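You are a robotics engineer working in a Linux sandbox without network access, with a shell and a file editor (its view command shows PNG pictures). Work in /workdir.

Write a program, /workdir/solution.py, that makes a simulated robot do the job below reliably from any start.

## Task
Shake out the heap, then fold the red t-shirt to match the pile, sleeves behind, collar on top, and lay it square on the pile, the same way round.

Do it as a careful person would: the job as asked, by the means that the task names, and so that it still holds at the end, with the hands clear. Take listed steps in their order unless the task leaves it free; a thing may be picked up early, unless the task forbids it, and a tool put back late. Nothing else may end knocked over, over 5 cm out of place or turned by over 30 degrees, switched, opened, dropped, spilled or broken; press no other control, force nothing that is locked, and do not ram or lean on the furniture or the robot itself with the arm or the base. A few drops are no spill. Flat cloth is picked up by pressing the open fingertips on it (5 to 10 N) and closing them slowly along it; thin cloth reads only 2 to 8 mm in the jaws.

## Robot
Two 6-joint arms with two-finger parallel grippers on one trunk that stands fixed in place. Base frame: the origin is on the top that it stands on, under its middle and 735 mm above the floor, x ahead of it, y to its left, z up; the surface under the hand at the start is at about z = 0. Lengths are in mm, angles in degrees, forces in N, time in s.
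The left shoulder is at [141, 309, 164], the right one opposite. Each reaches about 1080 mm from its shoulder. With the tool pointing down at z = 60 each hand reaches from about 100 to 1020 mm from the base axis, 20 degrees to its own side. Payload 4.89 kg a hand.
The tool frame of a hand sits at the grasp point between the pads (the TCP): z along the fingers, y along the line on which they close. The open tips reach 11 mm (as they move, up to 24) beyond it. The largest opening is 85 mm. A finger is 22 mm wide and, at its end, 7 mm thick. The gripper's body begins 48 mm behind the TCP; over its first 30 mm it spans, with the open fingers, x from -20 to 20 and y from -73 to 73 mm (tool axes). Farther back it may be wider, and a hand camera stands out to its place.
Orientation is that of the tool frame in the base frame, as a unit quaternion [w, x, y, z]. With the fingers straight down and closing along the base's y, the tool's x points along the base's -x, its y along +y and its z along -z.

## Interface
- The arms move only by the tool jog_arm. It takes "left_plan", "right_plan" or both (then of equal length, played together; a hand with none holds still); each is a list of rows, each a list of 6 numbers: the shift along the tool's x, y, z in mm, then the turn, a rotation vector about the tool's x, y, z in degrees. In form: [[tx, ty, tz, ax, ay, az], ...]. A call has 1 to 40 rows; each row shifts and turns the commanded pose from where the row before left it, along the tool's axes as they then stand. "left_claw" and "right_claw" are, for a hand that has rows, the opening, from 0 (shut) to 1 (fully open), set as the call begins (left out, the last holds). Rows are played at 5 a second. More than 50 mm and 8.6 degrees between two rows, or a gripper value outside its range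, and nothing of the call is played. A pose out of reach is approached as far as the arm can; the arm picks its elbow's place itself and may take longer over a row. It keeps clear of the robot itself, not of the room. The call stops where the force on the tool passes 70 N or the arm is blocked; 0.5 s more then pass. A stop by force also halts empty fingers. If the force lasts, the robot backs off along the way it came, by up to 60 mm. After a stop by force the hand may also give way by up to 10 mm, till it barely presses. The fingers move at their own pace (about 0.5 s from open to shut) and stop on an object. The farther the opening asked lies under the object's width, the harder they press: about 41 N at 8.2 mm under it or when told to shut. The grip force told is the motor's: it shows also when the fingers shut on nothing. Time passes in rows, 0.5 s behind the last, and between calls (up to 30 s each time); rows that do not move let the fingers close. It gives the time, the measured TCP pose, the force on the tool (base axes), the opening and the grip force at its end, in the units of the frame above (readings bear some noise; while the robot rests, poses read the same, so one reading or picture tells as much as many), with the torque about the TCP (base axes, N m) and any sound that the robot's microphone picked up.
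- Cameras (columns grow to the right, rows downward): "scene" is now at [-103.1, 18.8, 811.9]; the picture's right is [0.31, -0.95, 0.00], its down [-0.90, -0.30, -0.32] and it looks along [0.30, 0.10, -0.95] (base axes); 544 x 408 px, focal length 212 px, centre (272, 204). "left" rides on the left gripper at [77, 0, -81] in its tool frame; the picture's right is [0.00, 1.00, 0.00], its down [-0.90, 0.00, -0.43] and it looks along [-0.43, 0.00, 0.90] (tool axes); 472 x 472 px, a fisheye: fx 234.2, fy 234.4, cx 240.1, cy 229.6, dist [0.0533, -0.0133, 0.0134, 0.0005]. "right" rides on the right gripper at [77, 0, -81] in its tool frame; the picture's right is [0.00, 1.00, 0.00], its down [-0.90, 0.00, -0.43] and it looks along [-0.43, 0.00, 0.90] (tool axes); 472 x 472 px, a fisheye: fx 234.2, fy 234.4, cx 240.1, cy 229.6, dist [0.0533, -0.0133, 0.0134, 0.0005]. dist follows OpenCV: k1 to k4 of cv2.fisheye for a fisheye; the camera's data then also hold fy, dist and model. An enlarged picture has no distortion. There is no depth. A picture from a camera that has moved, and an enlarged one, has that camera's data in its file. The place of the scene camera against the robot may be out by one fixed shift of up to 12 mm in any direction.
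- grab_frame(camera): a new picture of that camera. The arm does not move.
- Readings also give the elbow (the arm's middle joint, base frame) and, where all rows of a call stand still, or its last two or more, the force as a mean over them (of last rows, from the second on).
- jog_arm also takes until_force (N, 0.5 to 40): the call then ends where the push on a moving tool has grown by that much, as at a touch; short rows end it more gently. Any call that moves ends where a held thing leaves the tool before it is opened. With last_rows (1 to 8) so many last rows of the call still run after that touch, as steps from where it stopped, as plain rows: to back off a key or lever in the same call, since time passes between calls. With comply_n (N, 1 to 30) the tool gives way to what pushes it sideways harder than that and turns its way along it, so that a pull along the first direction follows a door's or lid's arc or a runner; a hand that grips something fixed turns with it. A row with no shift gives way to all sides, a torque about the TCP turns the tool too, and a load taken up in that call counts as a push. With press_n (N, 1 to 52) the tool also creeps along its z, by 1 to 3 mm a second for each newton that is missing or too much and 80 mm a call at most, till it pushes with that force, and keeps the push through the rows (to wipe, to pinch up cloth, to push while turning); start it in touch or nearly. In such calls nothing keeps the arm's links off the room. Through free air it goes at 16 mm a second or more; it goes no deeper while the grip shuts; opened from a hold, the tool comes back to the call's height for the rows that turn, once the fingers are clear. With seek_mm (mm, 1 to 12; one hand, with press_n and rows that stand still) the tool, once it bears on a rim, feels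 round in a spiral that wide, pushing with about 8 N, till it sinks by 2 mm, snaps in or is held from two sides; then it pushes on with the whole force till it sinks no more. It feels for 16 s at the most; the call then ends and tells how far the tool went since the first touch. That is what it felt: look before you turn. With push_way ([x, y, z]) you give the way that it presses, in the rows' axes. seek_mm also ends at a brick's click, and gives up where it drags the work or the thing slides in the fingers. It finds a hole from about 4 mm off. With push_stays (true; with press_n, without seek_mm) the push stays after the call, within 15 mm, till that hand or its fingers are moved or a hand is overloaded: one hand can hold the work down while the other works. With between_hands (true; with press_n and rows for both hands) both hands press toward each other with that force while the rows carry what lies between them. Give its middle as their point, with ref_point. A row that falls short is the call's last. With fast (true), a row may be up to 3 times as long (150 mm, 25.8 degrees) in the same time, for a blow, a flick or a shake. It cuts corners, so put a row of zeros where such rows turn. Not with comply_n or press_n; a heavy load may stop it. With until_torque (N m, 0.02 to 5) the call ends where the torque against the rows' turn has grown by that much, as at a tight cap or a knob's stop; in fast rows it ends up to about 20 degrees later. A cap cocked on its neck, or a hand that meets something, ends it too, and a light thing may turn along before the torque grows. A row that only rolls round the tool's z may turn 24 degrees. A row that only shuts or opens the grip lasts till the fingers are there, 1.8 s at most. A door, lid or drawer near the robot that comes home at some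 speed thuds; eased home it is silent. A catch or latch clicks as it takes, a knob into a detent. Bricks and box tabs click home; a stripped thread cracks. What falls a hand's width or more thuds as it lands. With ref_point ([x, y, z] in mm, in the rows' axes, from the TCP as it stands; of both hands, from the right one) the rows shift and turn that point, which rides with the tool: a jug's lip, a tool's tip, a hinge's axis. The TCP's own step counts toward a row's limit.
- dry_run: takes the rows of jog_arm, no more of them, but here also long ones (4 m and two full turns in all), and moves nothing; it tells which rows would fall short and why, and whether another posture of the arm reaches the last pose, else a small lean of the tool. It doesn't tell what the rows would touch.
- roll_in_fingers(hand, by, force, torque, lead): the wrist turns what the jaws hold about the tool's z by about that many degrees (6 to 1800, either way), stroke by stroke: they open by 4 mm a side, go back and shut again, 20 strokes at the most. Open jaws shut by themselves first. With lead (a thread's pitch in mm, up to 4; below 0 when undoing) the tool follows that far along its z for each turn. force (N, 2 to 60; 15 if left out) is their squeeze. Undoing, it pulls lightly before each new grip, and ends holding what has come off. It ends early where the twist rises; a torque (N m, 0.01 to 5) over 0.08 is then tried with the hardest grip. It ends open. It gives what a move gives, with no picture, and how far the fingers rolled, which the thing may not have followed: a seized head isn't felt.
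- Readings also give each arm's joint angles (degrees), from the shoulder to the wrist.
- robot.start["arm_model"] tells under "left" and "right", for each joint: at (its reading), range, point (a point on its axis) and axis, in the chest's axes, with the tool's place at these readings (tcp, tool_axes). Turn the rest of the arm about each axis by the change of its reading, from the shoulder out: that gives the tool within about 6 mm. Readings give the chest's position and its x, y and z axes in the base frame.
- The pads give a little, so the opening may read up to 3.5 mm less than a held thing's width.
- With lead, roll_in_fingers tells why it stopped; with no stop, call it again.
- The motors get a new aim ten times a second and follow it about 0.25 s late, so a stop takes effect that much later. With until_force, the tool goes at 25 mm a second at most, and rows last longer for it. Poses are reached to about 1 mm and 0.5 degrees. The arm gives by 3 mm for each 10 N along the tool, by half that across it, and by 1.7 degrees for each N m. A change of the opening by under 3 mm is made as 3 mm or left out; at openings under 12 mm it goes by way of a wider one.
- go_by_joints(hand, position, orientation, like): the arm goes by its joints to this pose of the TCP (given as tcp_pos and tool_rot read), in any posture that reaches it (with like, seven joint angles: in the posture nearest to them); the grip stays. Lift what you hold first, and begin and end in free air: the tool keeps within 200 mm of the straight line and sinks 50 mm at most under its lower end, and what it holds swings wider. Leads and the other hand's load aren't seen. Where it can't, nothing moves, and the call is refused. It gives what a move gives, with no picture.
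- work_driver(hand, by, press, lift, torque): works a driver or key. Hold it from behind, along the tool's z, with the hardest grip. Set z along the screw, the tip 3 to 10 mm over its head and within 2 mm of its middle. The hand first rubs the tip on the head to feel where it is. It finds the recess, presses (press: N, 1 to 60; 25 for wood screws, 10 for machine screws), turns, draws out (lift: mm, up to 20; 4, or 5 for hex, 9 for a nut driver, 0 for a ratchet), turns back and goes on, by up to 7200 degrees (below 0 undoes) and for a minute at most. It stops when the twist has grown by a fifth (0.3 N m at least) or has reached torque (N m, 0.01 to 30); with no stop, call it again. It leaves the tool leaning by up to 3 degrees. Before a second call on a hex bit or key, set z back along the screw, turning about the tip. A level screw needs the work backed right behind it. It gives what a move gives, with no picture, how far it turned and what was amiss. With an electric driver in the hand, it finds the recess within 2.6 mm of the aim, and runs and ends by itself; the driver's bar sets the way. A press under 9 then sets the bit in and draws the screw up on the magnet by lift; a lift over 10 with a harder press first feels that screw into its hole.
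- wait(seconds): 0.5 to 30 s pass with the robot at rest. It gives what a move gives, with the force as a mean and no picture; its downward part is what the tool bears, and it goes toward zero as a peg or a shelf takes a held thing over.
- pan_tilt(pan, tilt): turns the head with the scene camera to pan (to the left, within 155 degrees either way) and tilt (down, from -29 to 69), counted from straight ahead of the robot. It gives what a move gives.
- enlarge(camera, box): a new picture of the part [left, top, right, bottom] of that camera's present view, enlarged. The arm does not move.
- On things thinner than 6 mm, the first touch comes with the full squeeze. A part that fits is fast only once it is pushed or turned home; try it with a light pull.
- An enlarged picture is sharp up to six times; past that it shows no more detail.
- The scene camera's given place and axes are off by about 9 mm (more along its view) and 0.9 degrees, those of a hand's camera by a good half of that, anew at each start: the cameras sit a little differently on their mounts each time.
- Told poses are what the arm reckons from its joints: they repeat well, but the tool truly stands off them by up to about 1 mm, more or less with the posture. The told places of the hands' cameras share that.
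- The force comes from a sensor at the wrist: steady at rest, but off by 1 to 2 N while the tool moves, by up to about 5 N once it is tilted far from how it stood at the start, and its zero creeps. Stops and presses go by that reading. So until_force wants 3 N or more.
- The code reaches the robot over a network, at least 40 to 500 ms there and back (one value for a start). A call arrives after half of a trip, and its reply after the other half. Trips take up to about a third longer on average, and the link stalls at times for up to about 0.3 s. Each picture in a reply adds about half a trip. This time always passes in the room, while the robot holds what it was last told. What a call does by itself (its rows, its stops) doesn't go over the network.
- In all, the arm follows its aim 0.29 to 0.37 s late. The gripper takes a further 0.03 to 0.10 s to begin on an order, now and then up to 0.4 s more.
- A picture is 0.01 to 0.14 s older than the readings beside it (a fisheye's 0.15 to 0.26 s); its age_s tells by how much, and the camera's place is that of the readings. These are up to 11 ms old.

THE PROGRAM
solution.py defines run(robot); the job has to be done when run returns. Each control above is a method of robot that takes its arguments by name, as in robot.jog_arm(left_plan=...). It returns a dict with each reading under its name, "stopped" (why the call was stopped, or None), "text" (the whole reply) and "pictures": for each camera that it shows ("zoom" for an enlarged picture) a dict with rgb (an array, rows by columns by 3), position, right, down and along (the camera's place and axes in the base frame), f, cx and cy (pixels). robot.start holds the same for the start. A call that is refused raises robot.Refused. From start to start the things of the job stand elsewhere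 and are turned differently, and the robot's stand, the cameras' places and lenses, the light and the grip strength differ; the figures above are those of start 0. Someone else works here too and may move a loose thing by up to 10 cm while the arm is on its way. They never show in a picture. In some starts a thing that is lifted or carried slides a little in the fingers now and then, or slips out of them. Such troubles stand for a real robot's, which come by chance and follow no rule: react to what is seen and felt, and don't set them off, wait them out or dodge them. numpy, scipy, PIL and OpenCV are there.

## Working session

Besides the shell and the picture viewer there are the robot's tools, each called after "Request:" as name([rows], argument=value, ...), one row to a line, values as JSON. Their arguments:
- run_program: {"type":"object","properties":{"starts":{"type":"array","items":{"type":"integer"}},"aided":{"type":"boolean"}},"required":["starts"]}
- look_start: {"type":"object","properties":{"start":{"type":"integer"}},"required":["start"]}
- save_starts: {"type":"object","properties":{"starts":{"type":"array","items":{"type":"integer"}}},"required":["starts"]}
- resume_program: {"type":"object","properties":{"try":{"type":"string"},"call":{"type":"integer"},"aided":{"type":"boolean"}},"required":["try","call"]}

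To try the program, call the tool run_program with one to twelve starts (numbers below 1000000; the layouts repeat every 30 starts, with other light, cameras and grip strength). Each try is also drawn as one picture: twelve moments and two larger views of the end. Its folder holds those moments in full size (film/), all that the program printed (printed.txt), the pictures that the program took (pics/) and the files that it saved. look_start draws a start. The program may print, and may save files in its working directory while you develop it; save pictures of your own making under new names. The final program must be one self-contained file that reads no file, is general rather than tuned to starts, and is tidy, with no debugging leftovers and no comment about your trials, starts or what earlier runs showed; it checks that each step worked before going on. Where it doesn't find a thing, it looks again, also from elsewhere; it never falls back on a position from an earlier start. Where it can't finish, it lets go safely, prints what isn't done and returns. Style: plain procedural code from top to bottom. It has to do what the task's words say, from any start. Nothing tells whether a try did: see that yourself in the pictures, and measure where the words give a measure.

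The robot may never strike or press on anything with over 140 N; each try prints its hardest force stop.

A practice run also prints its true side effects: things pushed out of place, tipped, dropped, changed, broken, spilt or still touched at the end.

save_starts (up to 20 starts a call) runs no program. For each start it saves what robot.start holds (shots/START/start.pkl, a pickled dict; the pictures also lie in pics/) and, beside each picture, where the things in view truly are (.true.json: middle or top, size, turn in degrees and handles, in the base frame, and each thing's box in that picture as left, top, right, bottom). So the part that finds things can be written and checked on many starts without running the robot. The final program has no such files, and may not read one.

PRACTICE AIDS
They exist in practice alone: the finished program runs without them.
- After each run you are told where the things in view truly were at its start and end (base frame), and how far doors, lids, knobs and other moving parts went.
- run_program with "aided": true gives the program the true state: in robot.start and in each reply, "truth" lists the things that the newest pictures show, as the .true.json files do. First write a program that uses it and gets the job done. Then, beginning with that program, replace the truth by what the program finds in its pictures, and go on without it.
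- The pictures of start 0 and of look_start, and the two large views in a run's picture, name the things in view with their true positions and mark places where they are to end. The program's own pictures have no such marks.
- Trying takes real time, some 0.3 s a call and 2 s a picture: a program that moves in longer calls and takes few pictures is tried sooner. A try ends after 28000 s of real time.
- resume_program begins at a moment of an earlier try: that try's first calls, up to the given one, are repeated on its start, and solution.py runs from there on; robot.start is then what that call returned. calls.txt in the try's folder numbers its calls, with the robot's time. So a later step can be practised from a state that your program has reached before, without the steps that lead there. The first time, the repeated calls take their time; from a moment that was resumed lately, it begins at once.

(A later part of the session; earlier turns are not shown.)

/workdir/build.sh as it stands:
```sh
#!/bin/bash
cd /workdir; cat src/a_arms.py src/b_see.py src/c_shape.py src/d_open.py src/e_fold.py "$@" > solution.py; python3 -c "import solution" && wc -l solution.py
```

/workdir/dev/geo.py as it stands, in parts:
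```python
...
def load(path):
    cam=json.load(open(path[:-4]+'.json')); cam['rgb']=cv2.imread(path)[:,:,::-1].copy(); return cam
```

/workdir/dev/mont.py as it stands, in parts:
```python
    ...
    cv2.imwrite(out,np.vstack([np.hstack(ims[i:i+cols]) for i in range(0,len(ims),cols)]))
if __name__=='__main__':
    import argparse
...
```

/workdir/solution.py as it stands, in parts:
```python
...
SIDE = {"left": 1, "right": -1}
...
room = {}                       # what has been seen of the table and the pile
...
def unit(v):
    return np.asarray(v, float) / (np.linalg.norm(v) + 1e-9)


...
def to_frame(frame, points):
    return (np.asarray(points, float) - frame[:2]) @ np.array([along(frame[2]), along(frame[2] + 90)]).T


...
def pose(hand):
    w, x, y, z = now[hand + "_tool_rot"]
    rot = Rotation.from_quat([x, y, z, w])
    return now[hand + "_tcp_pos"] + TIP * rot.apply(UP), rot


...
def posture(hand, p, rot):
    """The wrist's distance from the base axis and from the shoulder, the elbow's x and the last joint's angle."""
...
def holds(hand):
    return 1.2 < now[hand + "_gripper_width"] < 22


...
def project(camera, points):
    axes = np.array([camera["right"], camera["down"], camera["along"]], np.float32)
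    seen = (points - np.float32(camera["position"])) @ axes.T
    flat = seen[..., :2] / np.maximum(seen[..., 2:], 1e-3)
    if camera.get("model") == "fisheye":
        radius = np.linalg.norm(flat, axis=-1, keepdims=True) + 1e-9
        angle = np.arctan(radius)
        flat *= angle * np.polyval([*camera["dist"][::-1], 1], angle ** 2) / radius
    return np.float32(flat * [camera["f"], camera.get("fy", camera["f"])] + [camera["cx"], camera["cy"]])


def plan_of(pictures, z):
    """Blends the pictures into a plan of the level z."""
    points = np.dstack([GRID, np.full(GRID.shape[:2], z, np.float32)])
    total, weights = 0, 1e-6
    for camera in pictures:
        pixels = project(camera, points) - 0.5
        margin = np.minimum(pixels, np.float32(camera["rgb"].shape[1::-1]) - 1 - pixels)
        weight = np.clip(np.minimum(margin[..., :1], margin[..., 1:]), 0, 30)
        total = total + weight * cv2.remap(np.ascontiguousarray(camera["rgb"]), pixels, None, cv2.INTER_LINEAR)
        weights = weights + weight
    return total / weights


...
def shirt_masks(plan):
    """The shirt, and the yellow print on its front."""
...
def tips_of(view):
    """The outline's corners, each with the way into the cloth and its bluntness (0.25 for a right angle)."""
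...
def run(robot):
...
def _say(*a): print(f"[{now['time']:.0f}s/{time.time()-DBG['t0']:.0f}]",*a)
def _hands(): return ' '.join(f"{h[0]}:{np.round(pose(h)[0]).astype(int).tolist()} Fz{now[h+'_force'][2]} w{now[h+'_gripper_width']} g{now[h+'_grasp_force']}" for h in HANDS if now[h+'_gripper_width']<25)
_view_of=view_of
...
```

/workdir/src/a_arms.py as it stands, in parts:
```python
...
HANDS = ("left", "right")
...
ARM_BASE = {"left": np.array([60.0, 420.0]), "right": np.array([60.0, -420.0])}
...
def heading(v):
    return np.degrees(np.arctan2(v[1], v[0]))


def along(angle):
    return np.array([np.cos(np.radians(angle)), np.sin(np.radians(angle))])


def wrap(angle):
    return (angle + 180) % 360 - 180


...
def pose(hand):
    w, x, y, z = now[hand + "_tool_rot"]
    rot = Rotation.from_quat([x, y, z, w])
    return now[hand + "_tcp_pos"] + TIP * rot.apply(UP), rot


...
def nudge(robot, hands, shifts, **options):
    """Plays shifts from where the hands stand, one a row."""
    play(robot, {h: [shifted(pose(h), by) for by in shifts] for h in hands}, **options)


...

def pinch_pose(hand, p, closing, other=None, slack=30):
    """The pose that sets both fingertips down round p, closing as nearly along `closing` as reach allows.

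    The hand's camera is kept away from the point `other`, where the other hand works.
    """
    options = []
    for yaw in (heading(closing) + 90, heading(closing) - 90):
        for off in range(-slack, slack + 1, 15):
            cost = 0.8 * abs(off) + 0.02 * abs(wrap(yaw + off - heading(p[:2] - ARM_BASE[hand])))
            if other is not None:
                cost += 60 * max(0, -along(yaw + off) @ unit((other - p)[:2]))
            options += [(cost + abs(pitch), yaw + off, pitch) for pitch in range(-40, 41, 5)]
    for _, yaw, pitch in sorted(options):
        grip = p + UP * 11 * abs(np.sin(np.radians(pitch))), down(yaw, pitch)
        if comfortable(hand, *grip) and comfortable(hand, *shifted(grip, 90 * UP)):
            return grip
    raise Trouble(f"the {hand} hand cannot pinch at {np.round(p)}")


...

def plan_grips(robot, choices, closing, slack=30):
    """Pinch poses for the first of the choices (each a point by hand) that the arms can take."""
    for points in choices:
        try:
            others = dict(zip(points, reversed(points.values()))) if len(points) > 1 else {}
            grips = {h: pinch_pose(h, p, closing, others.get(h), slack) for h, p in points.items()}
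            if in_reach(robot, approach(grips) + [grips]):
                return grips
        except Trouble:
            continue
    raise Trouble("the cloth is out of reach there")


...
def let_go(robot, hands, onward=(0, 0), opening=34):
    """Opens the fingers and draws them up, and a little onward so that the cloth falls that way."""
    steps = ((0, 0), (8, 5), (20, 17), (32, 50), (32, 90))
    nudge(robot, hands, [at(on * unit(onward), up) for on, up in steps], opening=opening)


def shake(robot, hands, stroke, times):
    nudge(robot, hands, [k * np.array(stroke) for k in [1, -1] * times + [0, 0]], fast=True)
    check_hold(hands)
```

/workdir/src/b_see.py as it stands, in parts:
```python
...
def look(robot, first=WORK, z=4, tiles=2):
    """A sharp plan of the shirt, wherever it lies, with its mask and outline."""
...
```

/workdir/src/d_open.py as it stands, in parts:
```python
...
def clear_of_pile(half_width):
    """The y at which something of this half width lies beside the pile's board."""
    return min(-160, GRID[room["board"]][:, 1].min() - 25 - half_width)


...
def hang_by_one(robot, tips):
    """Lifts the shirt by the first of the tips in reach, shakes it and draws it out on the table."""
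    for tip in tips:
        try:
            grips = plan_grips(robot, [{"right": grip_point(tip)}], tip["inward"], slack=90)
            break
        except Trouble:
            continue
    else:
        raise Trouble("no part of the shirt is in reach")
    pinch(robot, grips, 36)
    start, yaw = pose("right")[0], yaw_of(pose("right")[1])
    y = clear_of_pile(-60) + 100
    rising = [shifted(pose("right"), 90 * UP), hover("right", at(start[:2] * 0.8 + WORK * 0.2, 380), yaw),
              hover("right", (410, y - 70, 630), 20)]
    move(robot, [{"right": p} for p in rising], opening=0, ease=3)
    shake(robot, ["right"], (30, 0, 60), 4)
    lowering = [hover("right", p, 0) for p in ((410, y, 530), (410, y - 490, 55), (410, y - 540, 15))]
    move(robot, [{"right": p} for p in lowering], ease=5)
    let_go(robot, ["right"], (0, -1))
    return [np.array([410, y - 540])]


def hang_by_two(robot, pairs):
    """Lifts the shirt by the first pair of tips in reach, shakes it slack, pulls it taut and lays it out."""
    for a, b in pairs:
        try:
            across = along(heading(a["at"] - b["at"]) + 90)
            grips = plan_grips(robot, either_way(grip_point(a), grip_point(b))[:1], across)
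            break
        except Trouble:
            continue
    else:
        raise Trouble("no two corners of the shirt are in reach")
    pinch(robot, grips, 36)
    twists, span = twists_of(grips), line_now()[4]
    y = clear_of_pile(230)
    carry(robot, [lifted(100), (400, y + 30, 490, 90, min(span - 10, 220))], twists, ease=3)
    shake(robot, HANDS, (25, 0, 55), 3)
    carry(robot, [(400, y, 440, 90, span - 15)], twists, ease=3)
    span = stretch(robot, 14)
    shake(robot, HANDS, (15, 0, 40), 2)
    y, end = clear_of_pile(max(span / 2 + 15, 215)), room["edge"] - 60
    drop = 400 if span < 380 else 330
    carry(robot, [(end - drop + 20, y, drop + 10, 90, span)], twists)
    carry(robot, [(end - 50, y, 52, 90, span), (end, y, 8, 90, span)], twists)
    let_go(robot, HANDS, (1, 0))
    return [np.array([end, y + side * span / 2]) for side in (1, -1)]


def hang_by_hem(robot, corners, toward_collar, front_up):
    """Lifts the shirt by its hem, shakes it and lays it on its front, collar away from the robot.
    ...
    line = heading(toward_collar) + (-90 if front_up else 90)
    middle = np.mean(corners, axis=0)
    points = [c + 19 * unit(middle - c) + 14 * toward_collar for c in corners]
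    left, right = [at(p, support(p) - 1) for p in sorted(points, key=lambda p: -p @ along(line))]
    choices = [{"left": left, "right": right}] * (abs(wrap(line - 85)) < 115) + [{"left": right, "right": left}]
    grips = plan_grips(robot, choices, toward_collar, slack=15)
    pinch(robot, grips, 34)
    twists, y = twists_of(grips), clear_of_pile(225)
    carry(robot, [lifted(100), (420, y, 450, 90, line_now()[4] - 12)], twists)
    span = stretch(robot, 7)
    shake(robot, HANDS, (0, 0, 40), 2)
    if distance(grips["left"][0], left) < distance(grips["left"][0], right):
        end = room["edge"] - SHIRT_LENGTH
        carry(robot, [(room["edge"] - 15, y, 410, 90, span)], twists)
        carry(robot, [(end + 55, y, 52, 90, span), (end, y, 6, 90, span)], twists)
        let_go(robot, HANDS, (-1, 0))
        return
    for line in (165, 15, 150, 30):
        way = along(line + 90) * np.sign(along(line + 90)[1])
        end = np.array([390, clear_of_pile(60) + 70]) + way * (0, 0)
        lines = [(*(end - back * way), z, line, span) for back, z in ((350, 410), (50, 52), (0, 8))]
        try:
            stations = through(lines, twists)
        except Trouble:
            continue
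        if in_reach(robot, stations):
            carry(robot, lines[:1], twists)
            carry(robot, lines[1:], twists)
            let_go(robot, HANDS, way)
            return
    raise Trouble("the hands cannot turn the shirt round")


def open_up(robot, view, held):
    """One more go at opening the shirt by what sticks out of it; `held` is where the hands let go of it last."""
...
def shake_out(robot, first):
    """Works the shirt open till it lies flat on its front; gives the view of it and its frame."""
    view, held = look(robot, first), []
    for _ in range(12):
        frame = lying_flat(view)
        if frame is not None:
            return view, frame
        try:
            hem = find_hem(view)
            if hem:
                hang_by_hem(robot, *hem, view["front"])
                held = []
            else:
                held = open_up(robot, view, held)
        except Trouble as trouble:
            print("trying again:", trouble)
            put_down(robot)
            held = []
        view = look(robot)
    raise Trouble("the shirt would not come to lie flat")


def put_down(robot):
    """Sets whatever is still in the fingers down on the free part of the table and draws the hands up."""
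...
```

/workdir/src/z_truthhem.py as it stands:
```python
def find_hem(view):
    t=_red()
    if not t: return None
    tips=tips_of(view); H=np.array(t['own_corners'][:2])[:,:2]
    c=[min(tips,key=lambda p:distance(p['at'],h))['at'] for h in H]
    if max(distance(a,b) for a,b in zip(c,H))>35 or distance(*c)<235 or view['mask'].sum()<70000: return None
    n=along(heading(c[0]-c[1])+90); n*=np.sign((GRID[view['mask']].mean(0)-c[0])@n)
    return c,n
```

```bash
cd /workdir; cat > dev/fake.py <<'EOF'
import sys,glob,json,pickle,os,time
sys.path.insert(0,'/workdir'); sys.path.insert(0,'/workdir/dev')
import numpy as np,cv2,geo
from scipy.spatial.transform import Rotation as R
import solution as S
class Refused(Exception): pass
DIST=[0.0533,-0.0133,0.0134,0.0005]
def tex(files,z=4,dx=0,dy=0,rot=0):
    S.room.setdefault('edge',615)
    p=S.plan_of([geo.load(f) for f in files],z); m=S.shirt_masks(p)[0]
    M=cv2.getRotationMatrix2D((550,480),rot,1); M[:,2]+=(dy,dx)
    return cv2.warpAffine(p,M,(1300,780)),cv2.warpAffine(np.uint8(m),M,(1300,780))
class Robot:
    Refused=Refused
    def __init__(s,k,scenes):
        s.start=pickle.load(open(f'/workdir/shots/{k}/start.pkl','rb')); s.t=0; s.scenes=scenes; s.i=0
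        T={x['name']:x for x in json.load(open(f'/workdir/shots/{k}/pics/000_scene.true.json'))['things']}
        s.pile=np.r_[T['folded cream t-shirt']['centre'][:2],T['folded cream t-shirt']['yaw']-90]; s.board=np.r_[T['linen board']['centre'][:2],T['linen board']['yaw']-90]
        s.p={h:np.array(s.start[h+'_tcp_pos']) for h in S.HANDS}; s.r={h:R.from_quat(np.roll(s.start[h+'_tool_rot'],-1)) for h in S.HANDS}; s.w={h:85 for h in S.HANDS}; s.rest=None; s.bad=set()
    def reply(s,**k):
        d={'time':s.t,'stopped':None,'text':'every row is in reach','pictures':{}}
        u=S.unit(s.p['left']-s.p['right']); f=0.07*max(0,np.linalg.norm(s.p['left']-s.p['right'])-s.rest) if s.rest else 0
        for h in S.HANDS: d.update({h+'_tcp_pos':s.p[h].round(1).tolist(),h+'_tool_rot':np.roll(s.r[h].as_quat(),1).tolist(),h+'_gripper_width':s.w[h],h+'_grasp_force':0,h+'_force':(-S.SIDE[h]*u*f).round(1).tolist()})
        d.update(k); return d
    def jog_arm(s,fast=False,until_force=None,**k):
        n={len(k[h+'_plan']) for h in S.HANDS if h+'_plan' in k}; assert len(n)==1 and 1<=max(n)<=40,n
        json.dumps(k)
        was=any(w<10 for w in s.w.values())
        for h in S.HANDS:
            if h+'_claw' in k: s.w[h]=max(4,85*k[h+'_claw'])
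        if was and not any(w<10 for w in s.w.values()): s.i+=1; s.rest=None
        if not was and all(w<10 for w in s.w.values()): s.rest=np.linalg.norm(s.p['left']-s.p['right'])+15
        for j in range(max(n)):
            for h in S.HANDS:
                if h+'_plan' not in k: continue
                row=np.array(k[h+'_plan'][j]); m=3 if fast else 1
                assert np.linalg.norm(row[:3])<=50*m and np.linalg.norm(row[3:])<=8.6*m,(row,np.linalg.norm(row[:3]),np.linalg.norm(row[3:]))
                s.p[h]=s.p[h]+s.r[h].apply(row[:3]); s.r[h]=s.r[h]*R.from_rotvec(row[3:],degrees=True)
                rad,sp,ex,ro=S.posture(h,s.p[h]+23*s.r[h].apply([0,0,1]),s.r[h])
                if rad<150 or not 150<sp<810 or abs(ro)>172 or (h=='left' and ex<-100):
                    key=(h,s.i,round(s.t))
                    if key not in s.bad: print('   !!',h,'scene',s.i,np.round(s.p[h]),np.round([rad,sp,ex,ro])); s.bad.add(key)
            d=np.linalg.norm(s.p['left']-s.p['right'])
            if d<100: print('   !! hands',round(d))
        s.t+=0.2*max(n)+0.7; return s.reply()
    def dry_run(s,**k):
        for r in k.values():
            r=np.array(r); assert len(r)<=40 and np.linalg.norm(r[:,:3],axis=1).sum()<4000 and np.linalg.norm(r[:,3:],axis=1).sum()<720
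        return {'text':'every row is in reach'}
    def pan_tilt(s,**k): return s.reply()
    def wait(s,seconds): s.t+=seconds; return s.reply()
    def cam(s,h):
        r=s.r[h]; return dict(position=s.p[h]+r.apply([77,0,-81]),right=r.apply([0,1,0]),down=r.apply(S.unit([-.9,0,-.43])),along=r.apply(S.unit([-.43,0,.9])),f=234.2,fy=234.4,cx=240.1,cy=229.6,dist=DIST,model='fisheye')
    def rays(s,c,u,v):
        x,y=(u-c['cx'])/c['f'],(v-c['cy'])/c['f']
        if c.get('model')=='fisheye':
            td=np.hypot(x,y)+1e-9; th=td.copy()
            for _ in range(8): th=td/np.polyval(DIST[::-1]+[1],th**2)
            k=np.tan(np.minimum(th,1.5))/td; x,y=x*k,y*k
        return x[...,None]*c['right']+y[...,None]*c['down']+c['along']
    def render(s,c):
        v,u=np.mgrid[0:472,0:472]+.5; d=s.rays(c,u,v)
        hit=lambda z:(c['position']+d*((z-c['position'][2])/np.minimum(d[...,2:],-1e-3)))[...,:2]
        im=np.zeros((472,472,3),np.float32)+(215,185,165); P=hit(0)
        im[(P[...,0]<615)&(P[...,0]>-190)&(P[...,1]<470)&(P[...,1]>-725)]=(175,195,198)
        im[np.all(np.abs(S.to_frame(s.board,hit(10)))<(140,125),-1)]=(200,150,100)
        im[np.all(np.abs(S.to_frame(s.pile,hit(44)))<(114,94),-1)]=(205,190,168)
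        p,m=s.scenes[min(s.i,len(s.scenes)-1)]; q=np.float32(hit(4)-S.ORIGIN)[...,::-1].copy()
        k=cv2.remap(m,q,None,cv2.INTER_NEAREST)>0; im[k]=cv2.remap(p,q,None,cv2.INTER_LINEAR)[k]
        c['rgb']=np.uint8(im); return c
    def grab_frame(s,camera): return s.reply(pictures={camera:s.render(s.cam(camera if camera!='scene' else 'right'))})
    def enlarge(s,camera,box):
        assert 0<=box[0]<box[2]<=472 and 0<=box[1]<box[3]<=472,box
        c=s.cam(camera); b=np.array(box,float); m=(b[:2]+b[2:])/2
        a=S.unit(s.rays(c,m[:1],m[1:])[0]); e=S.unit(s.rays(c,b[:1],m[1:])[0]); r=S.unit(c['right']-a*(a@c['right']))
        return s.reply(pictures={'zoom':s.render(dict(position=c['position'],along=a,right=r,down=np.cross(a,r),f=236/np.tan(np.arccos(a@e)),cx=236,cy=236))})
if __name__=='__main__':
    os.makedirs('/tmp/fk',exist_ok=True); os.chdir('/tmp/fk'); D='/workdir/runs/'
    g=lambda p:sorted(glob.glob(D+p))
    sc=[tex(['/workdir/shots/3/pics/000_scene.png'],20),tex(g('007_start0/pics/*right.png')[-1:],dx=-170,dy=-200),tex(g('007_start1/pics/*right.png')[-1:],dx=-40),tex(g('007_start3/pics/*right.png')[-1:],dx=-40),
        tex(g('012_start3/pics/108_zoom.png'),dy=-40,rot=180),tex(g('012_start3/pics/126_zoom.png')),tex(g('013_start3/pics/14[4-7]_zoom.png')),tex(g('014_start3/pics/164_zoom.png')),tex(g('014_start3/pics/178_zoom.png')),tex(g('015_start3/pics/194_zoom.png'),12)]
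    p,m=sc[-1]; M=np.float32([[1,0,0],[0,1.1,-55]]); sc[-1]=(cv2.warpAffine(p,M,(1300,780)),cv2.warpAffine(m,M,(1300,780)))
    for k in map(int,sys.argv[1:]):
        S.room.clear(); rb=Robot(k,sc)
        if os.environ.get('TRUTHHEM'):
            def fh(view):
                if rb.i not in(4,5): return None
                T=sorted(S.tips_of(view),key=lambda t:t['at'][0])[:2]; return [t['at'] for t in T],np.array([1.,0])
            S.find_hem=fh
        S.run(rb)
EOF
TRUTHHEM=1 python3 dev/fake.py 8 2>&1 | tail -90
```

```text
[2s/1] edge 615.0
[5s/1]   pile size [229. 189.]
[6s/2]   pile size [229. 189.]
[6s/2] pile [439.2 182.    9.1] []
[8s/2] view 1 area 265 front False open None top None
[8s/2] hang_by_one
[13s/2]   pinched r:[161, 39, -1] Fz0.0 w4 g0
   !! right scene 0 [ 437. -133.  713.] [432. 831. 211.   1.]
[26s/2]   release r:[410, -600, 15] Fz0.0 w4 g0
[32s/3] view 2 area 301 front False open None top None
[32s/3] hang_by_one
[37s/3]   pinched r:[441, -256, -1] Fz0.0 w4 g0
   !! right scene 1 [ 437. -133.  713.] [432. 831. 211.   1.]
[50s/3]   release r:[410, -600, 15] Fz0.0 w4 g0
[55s/3] view 3 area 568 front False open None top None
[55s/3] hang_by_two
[62s/3]   pinched l:[545, 3, -1] Fz-0.0 w4 g0 r:[375, -211, -1] Fz0.0 w4 g0
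   !! left scene 2 [425. -67. 568.] [609. 813. 231. -49.]
[71s/3]   span 314 None
[80s/3]   release l:[555, -35, 8] Fz-0.0 w4 g0 r:[555, -349, 8] Fz0.0 w4 g0
[84s/4] view 4 area 542 front False open None top None
[84s/4] hang_by_two
[91s/4]   pinched l:[401, -290, -1] Fz-0.0 w4 g0 r:[544, -475, -1] Fz0.0 w4 g0
   !! left scene 3 [425. -67. 568.] [609. 813. 231. -47.]
[101s/4]   span 274 None
[110s/4]   release l:[555, -55, 8] Fz-0.0 w4 g0 r:[555, -329, 8] Fz0.0 w4 g0
[115s/5] view 5 area 1164 front True open None top None
[115s/5] hang_by_hem
Traceback (most recent call last):
  File "/workdir/dev/fake.py", line 90, in <module>
    S.run(rb)
    ~~~~~^^^^
  File "/workdir/solution.py", line 783, in run
    view, frame = shake_out(robot, LOOKOUTS[1])
                  ~~~~~~~~~^^^^^^^^^^^^^^^^^^^^
  File "/workdir/solution.py", line 671, in shake_out
    hang_by_hem(robot, *hem, view["front"])
    ~~~~~~~~~~~^^^^^^^^^^^^^^^^^^^^^^^^^^^^
  File "/workdir/solution.py", line 814, in g
    r=f(*a,**k)
  File "/workdir/solution.py", line 613, in hang_by_hem
    choices = [{"left": left, "right": right}] * (abs(wrap(line - 85)) < 115) + [{"left": right, "right": left}]
              ~~~~~~~~~~~~~~~~~~~~~~~~~~~~~~~~~^~~~~~~~~~~~~~~~~~~~~~~~~~~~~~
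TypeError: can't multiply sequence by non-int of type 'numpy.bool'
```

```bash
cd /workdir; python3 - <<'EOF'
import re
def sub(f,a,b):
    s=open(f).read(); assert a in s,(f,a); open(f,'w').write(s.replace(a,b))
sub('src/a_arms.py','''    nudge(robot, hands, [k * np.array(stroke) for k in [1, -1] * times + [0, 0]], fast=True)''','''    nudge(robot, hands, [k * np.array(stroke) for k in [1, 0] * times + [0]], fast=True)''')
sub('src/d_open.py','(410, y - 70, 630), 20)','(410, y - 70, 670), 20)')
sub('src/d_open.py','(30, 0, 60), 4','(-60, 0, -120), 4')
sub('src/d_open.py','(400, y + 30, 490, 90,','(410, y + 30, 530, 90,')
sub('src/d_open.py','(25, 0, 55), 3','(-50, 0, -110), 3')
sub('src/d_open.py','(400, y, 440, 90, span - 15)','(400, y, 470, 90, span - 15)')
sub('src/d_open.py','(15, 0, 40), 2','(-25, 0, -70), 2')
sub('src/d_open.py','(420, y, 450, 90,','(420, y, 480, 90,')
sub('src/d_open.py','(0, 0, 40), 2','(0, 0, -70), 2')
sub('src/d_open.py','''    choices = [{"left": left, "right": right}] * (abs(wrap(line - 85)) < 115) + [{"left": right, "right": left}]
    grips = plan_grips(robot, choices, toward_collar, slack=15)''','''    choices = [{"left": left, "right": right}, {"left": right, "right": left}]
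    grips = plan_grips(robot, choices if abs(wrap(line - 85)) < 115 else choices[1:], toward_collar, slack=15)''')
sub('src/d_open.py','''clear_of_pile(60) + 70]) + way * (0, 0)''','''clear_of_pile(0) + 70])''')
EOF
./build.sh src/z_dbg.py src/z_truthhem.py; TRUTHHEM=1 python3 dev/fake.py 8 2>&1 | tail -90
```

```text
837 solution.py
[2s/1] edge 615.0
[5s/1]   pile size [229. 189.]
[6s/1]   pile size [229. 189.]
[6s/1] pile [439.2 182.    9.1] []
[8s/2] view 1 area 265 front False open None top None
[8s/2] hang_by_one
[13s/2]   pinched r:[161, 39, -1] Fz0.0 w4 g0
[26s/2]   release r:[410, -600, 15] Fz0.0 w4 g0
[33s/2] view 2 area 301 front False open None top None
[33s/3] hang_by_one
[38s/3]   pinched r:[441, -256, -1] Fz0.0 w4 g0
[50s/3]   release r:[410, -600, 15] Fz0.0 w4 g0
[55s/3] view 3 area 568 front False open None top None
[55s/3] hang_by_two
[62s/3]   pinched l:[546, 3, -1] Fz-0.0 w4 g0 r:[375, -211, -1] Fz0.0 w4 g0
[71s/3]   span 314 None
[80s/3]   release l:[555, -35, 8] Fz-0.0 w4 g0 r:[555, -349, 8] Fz0.0 w4 g0
[84s/4] view 4 area 542 front False open None top None
[84s/4] hang_by_two
[91s/4]   pinched l:[401, -290, -1] Fz-0.0 w4 g0 r:[544, -475, -1] Fz0.0 w4 g0
[101s/4]   span 275 None
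[109s/4]   release l:[555, -55, 8] Fz0.0 w4 g0 r:[555, -329, 8] Fz-0.0 w4 g0
[114s/4] view 5 area 1164 front True open None top None
[114s/4] hang_by_hem
trying again: the cloth is out of reach there
[114s/4] put_down
[114s/4]   release 
[117s/5] view 6 area 1164 front True open None top None
[117s/5] hang_by_hem
trying again: the cloth is out of reach there
[117s/5] put_down
[117s/5]   release 
[120s/5] view 7 area 1164 front True open None top None
[120s/5] hang_by_hem
trying again: the cloth is out of reach there
[120s/5] put_down
[120s/5]   release 
[123s/6] view 8 area 1164 front True open None top None
[123s/6] hang_by_hem
trying again: the cloth is out of reach there
[123s/6] put_down
[123s/6]   release 
[125s/6] view 9 area 1164 front True open None top None
[125s/6] hang_by_hem
trying again: the cloth is out of reach there
[125s/6] put_down
[125s/6]   release 
[128s/7] view 10 area 1164 front True open None top None
[128s/7] hang_by_hem
trying again: the cloth is out of reach there
[128s/7] put_down
[128s/7]   release 
[131s/7] view 11 area 1164 front True open None top None
[131s/7] hang_by_hem
trying again: the cloth is out of reach there
[131s/7] put_down
[131s/7]   release 
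[134s/8] view 12 area 1164 front True open None top None
[134s/8] hang_by_hem
trying again: the cloth is out of reach there
[134s/8] put_down
[134s/8]   release 
[136s/8] view 13 area 1164 front True open None top None
[136s/8] put_down
[136s/8]   release 
not done: the shirt would not come to lie flat
```

```bash
cd /workdir; cat > dev/sub.py <<'EOF'
def sub(f,a,b):
    s=open(f).read(); assert a in s,(f,a); open(f,'w').write(s.replace(a,b))
EOF
python3 - <<'EOF'
import sys; sys.path.insert(0,'dev')
from sub import sub
A='src/a_arms.py'; D='src/d_open.py'; E='src/e_fold.py'
sub(A,'def pinch_pose(hand, p, closing, other=None, slack=30):','def pinch_pose(hand, p, closing, other):')
sub(A,'''    for yaw in (heading(closing) + 90, heading(closing) - 90):
        for off in range(-slack, slack + 1, 15):
            cost = 0.8 * abs(off) + 0.02 * abs(wrap(yaw + off - heading(p[:2] - ARM_BASE[hand])))
            if other is not None:
                cost += 60 * max(0, -along(yaw + off) @ unit((other - p)[:2]))
            options += [(cost + abs(pitch), yaw + off, pitch) for pitch in range(-40, 41, 5)]
''','''    for turn in range(0, 360, 15):
        yaw = heading(closing) + turn
        cost = 0.8 * abs(turn % 180 - 90) + 0.02 * abs(wrap(yaw - heading(p[:2] - ARM_BASE[hand])))
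        cost += 60 * max(0, -along(yaw) @ unit((other - p)[:2]))
        options += [(cost + abs(pitch), yaw, pitch) for pitch in range(-40, 41, 5)]
''')
sub(A,'def plan_grips(robot, choices, closing, slack=30):','def plan_grips(robot, choices, closing):')
sub(A,'''            others = dict(zip(points, reversed(points.values()))) if len(points) > 1 else {}
            grips = {h: pinch_pose(h, p, closing, others.get(h), slack) for h, p in points.items()}''','''            grips = {h: pinch_pose(h, p, closing, other) for (h, p), other in zip(points.items(), reversed(points.values()))}''')
sub(D,', slack=90)',')'); sub(D,', slack=15)',')'); sub(E,', slack=15)',')')
sub(D,'''    view, held = look(robot, first), []
''','''    view, held, mishaps = look(robot, first), [], 0
''')
sub(D,'''            if hem:
                hang_by_hem(robot, *hem, view["front"])
                held = []
            else:
                held = open_up(robot, view, held)
''','''            if mishaps > 1:
                tips = sorted(tips_of(view), key=lambda t: t["blunt"])
                held = hang_by_one(robot, tips[mishaps - 2:] + tips)
            elif hem:
                held = hang_by_hem(robot, *hem, view["front"])
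            else:
                held = open_up(robot, view, held)
            mishaps = 0
''')
sub(D,'''            put_down(robot)
            held = []
''','''            put_down(robot)
            held, mishaps = [], mishaps + 1
''')
sub(D,'''        let_go(robot, HANDS, (-1, 0))
        return
''','''        let_go(robot, HANDS, (-1, 0))
        return [pose(h)[0][:2] for h in HANDS]
''')
sub(D,'''            let_go(robot, HANDS, way)
            return
''','''            let_go(robot, HANDS, way)
            return [pose(h)[0][:2] for h in HANDS]
''')
EOF
./build.sh src/z_dbg.py src/z_truthhem.py; TRUTHHEM=1 python3 dev/fake.py 8 1 21 2>&1 | grep -v "pile size" | tail -130
```

```text
838 solution.py
[80s/3]   release l:[555, -35, 8] Fz-0.0 w4 g0 r:[555, -349, 8] Fz0.0 w4 g0
[84s/4] view 4 area 542 front False open None top None
[84s/4] hang_by_two
[91s/4]   pinched l:[401, -290, -1] Fz-0.0 w4 g0 r:[544, -475, -1] Fz0.0 w4 g0
[101s/4]   span 275 None
[109s/4]   release l:[555, -55, 8] Fz0.0 w4 g0 r:[555, -329, 8] Fz-0.0 w4 g0
[114s/4] view 5 area 1164 front True open None top None
[114s/4] hang_by_hem
[120s/4]   pinched l:[226, -138, -1] Fz0.0 w4 g0 r:[211, -400, 5] Fz-0.0 w4 g0
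[127s/4]   span 279 None
[136s/4]   release l:[255, -54, 8] Fz0.0 w4 g0 r:[524, -126, 8] Fz-0.0 w4 g0
[142s/5] view 6 area 1175 front False open None top None
[142s/5] hang_by_hem
[148s/5]   pinched l:[231, -87, -1] Fz0.0 w4 g0 r:[229, -339, 5] Fz-0.0 w4 g0
[154s/5]   span 268 None
[163s/5]   release l:[207, -68, 6] Fz-0.0 w4 g0 r:[207, -336, 6] Fz0.0 w4 g0
[168s/5] view 7 area 1290 front False open None top None
[168s/5] flat [ 1.878e+02 -1.563e+02  1.000e-01]
[168s/5] fold_side
[176s/6]   pinched l:[492, 33, -1] Fz0.0 w4 g0 r:[213, -17, -1] Fz-0.0 w4 g0
[178s/6]   release l:[493, -133, 17] Fz0.0 w4 g0 r:[214, -117, 17] Fz-0.0 w4 g0
[185s/6] view 8 area 1052 front False open None top None
[191s/6]   pinched l:[189, -54, 0] Fz0.0 w4 g0
[193s/6]   release l:[189, -95, 20] Fz0.0 w4 g0
[198s/6] view 9 area 760 front False open None top None
[198s/6] fold_side
[206s/6]   pinched l:[214, -237, -1] Fz0.0 w4 g0 r:[493, -225, -1] Fz-0.0 w4 g0
[208s/6]   release l:[214, -255, 17] Fz0.0 w4 g0 r:[493, -297, 17] Fz-0.0 w4 g0
   !! left scene 9 [ 214. -301.   85.] [890. 819. 193.  76.]
[215s/6] view 10 area 404 front False open None top None
[215s/6] fold_hem
[215s/6] put_down
[215s/6]   release 
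not done: the cloth is out of reach there
[2s/6] edge 615.0
[6s/7] pile [348.2 295.2   7. ] []
[8s/7] view 11 area 265 front False open None top None
[8s/7] hang_by_one
[12s/7]   pinched r:[161, 39, -1] Fz0.0 w4 g0
[26s/7]   release r:[410, -600, 15] Fz0.0 w4 g0
[32s/8] view 12 area 301 front False open None top None
[32s/8] hang_by_one
[37s/8]   pinched r:[441, -256, -1] Fz0.0 w4 g0
[50s/8]   release r:[410, -600, 15] Fz0.0 w4 g0
[55s/8] view 13 area 568 front False open None top None
[55s/8] hang_by_two
[61s/8]   pinched l:[545, 3, -1] Fz-0.0 w4 g0 r:[376, -211, -1] Fz0.0 w4 g0
[71s/8]   span 314 None
[79s/8]   release l:[555, -3, 8] Fz0.0 w4 g0 r:[555, -317, 8] Fz-0.0 w4 g0
[84s/9] view 14 area 542 front False open None top None
[84s/9] hang_by_two
[91s/9]   pinched l:[401, -290, -1] Fz0.0 w4 g0 r:[544, -474, -1] Fz-0.0 w4 g0
[101s/9]   span 275 None
[109s/9]   release l:[555, -23, 8] Fz-0.0 w4 g0 r:[555, -297, 8] Fz0.0 w4 g0
[114s/10] view 15 area 1164 front True open None top None
[114s/10] hang_by_hem
[120s/10]   pinched l:[226, -138, -1] Fz0.0 w4 g0 r:[211, -400, 5] Fz-0.0 w4 g0
[126s/10]   span 279 None
[136s/10]   release l:[255, -54, 8] Fz-0.0 w4 g0 r:[524, -126, 8] Fz0.0 w4 g0
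[142s/10] view 16 area 1175 front False open None top None
[142s/10] hang_by_hem
[148s/10]   pinched l:[231, -87, -1] Fz0.0 w4 g0 r:[229, -339, 5] Fz-0.0 w4 g0
[154s/10]   span 268 None
[162s/10]   release l:[207, -26, 6] Fz-0.0 w4 g0 r:[207, -294, 6] Fz0.0 w4 g0
[167s/11] view 17 area 1290 front False open None top None
[167s/11] flat [ 1.878e+02 -1.562e+02  1.000e-01]
[167s/11] fold_side
[175s/11]   pinched l:[493, 33, -1] Fz-0.0 w4 g0 r:[214, -17, -1] Fz0.0 w4 g0
[178s/11]   release l:[493, -134, 17] Fz0.0 w4 g0 r:[214, -116, 17] Fz-0.0 w4 g0
[184s/11] view 18 area 1052 front False open None top None
[190s/11]   pinched l:[189, -54, 0] Fz0.0 w4 g0
[193s/11]   release l:[189, -94, 20] Fz0.0 w4 g0
[198s/11] view 19 area 760 front False open None top None
[198s/11] fold_side
[206s/11]   pinched l:[214, -237, -1] Fz0.0 w4 g0 r:[493, -225, -1] Fz-0.0 w4 g0
[208s/11]   release l:[214, -254, 17] Fz0.0 w4 g0 r:[493, -298, 17] Fz-0.0 w4 g0
   !! left scene 9 [ 214. -301.   85.] [890. 819. 193.  76.]
[214s/11] view 20 area 404 front False open None top None
[214s/11] fold_hem
[214s/11] put_down
[214s/11]   release 
not done: the cloth is out of reach there
[2s/12] edge 615.0
[5s/12] pile [408.2 267.1  30. ] []
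[7s/12] view 21 area 265 front False open None top None
[7s/12] hang_by_one
[12s/12]   pinched r:[161, 39, -1] Fz0.0 w4 g0
[25s/12]   release r:[410, -600, 15] Fz0.0 w4 g0
[31s/13] view 22 area 301 front False open None top None
[31s/13] hang_by_one
[36s/13]   pinched r:[441, -256, -1] Fz0.0 w4 g0
[49s/13]   release r:[410, -600, 15] Fz0.0 w4 g0
[54s/13] view 23 area 568 front False open None top None
[54s/13] hang_by_two
[61s/13]   pinched l:[545, 3, -1] Fz-0.0 w4 g0 r:[376, -211, -1] Fz0.0 w4 g0
[70s/13]   span 314 None
[79s/13]   release l:[555, -3, 8] Fz-0.0 w4 g0 r:[555, -317, 8] Fz0.0 w4 g0
[83s/14] view 24 area 542 front False open None top None
[83s/14] hang_by_two
[90s/14]   pinched l:[401, -290, -1] Fz-0.0 w4 g0 r:[544, -475, -1] Fz0.0 w4 g0
[100s/14]   span 275 None
[108s/14]   release l:[555, -23, 8] Fz-0.0 w4 g0 r:[555, -297, 8] Fz0.0 w4 g0
[113s/14] view 25 area 1164 front True open None top None
[113s/15] hang_by_hem
[119s/15]   pinched l:[226, -138, -1] Fz0.0 w4 g0 r:[211, -400, 5] Fz-0.0 w4 g0
[125s/15]   span 279 None
[135s/15]   release l:[256, -54, 8] Fz-0.0 w4 g0 r:[524, -126, 8] Fz0.0 w4 g0
[141s/15] view 26 area 1175 front False open None top None
[141s/15] hang_by_hem
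[147s/15]   pinched l:[231, -87, -1] Fz0.0 w4 g0 r:[229, -339, 5] Fz-0.0 w4 g0
[153s/15]   span 268 None
[162s/15]   release l:[207, -26, 6] Fz-0.0 w4 g0 r:[207, -294, 6] Fz0.0 w4 g0
[166s/16] view 27 area 1290 front False open None top None
[166s/16] flat [ 1.878e+02 -1.563e+02  1.000e-01]
[166s/16] fold_side
[174s/16]   pinched l:[493, 33, -1] Fz-0.0 w4 g0 r:[214, -17, -1] Fz0.0 w4 g0
[177s/16]   release l:[493, -134, 17] Fz0.0 w4 g0 r:[214, -117, 17] Fz-0.0 w4 g0
[183s/16] view 28 area 1052 front False open None top None
[190s/16]   pinched l:[189, -54, 0] Fz0.0 w4 g0
[192s/16]   release l:[189, -95, 20] Fz0.0 w4 g0
[197s/16] view 29 area 760 front False open None top None
[197s/16] fold_side
[205s/16]   pinched l:[214, -237, -1] Fz0.0 w4 g0 r:[493, -225, -1] Fz-0.0 w4 g0
[207s/16]   release l:[214, -255, 17] Fz0.0 w4 g0 r:[493, -297, 17] Fz-0.0 w4 g0
   !! left scene 9 [ 214. -301.   85.] [890. 819. 193.  76.]
[214s/16] view 30 area 404 front False open None top None
[214s/16] fold_hem
[214s/16] put_down
[214s/16]   release 
not done: the cloth is out of reach there
```

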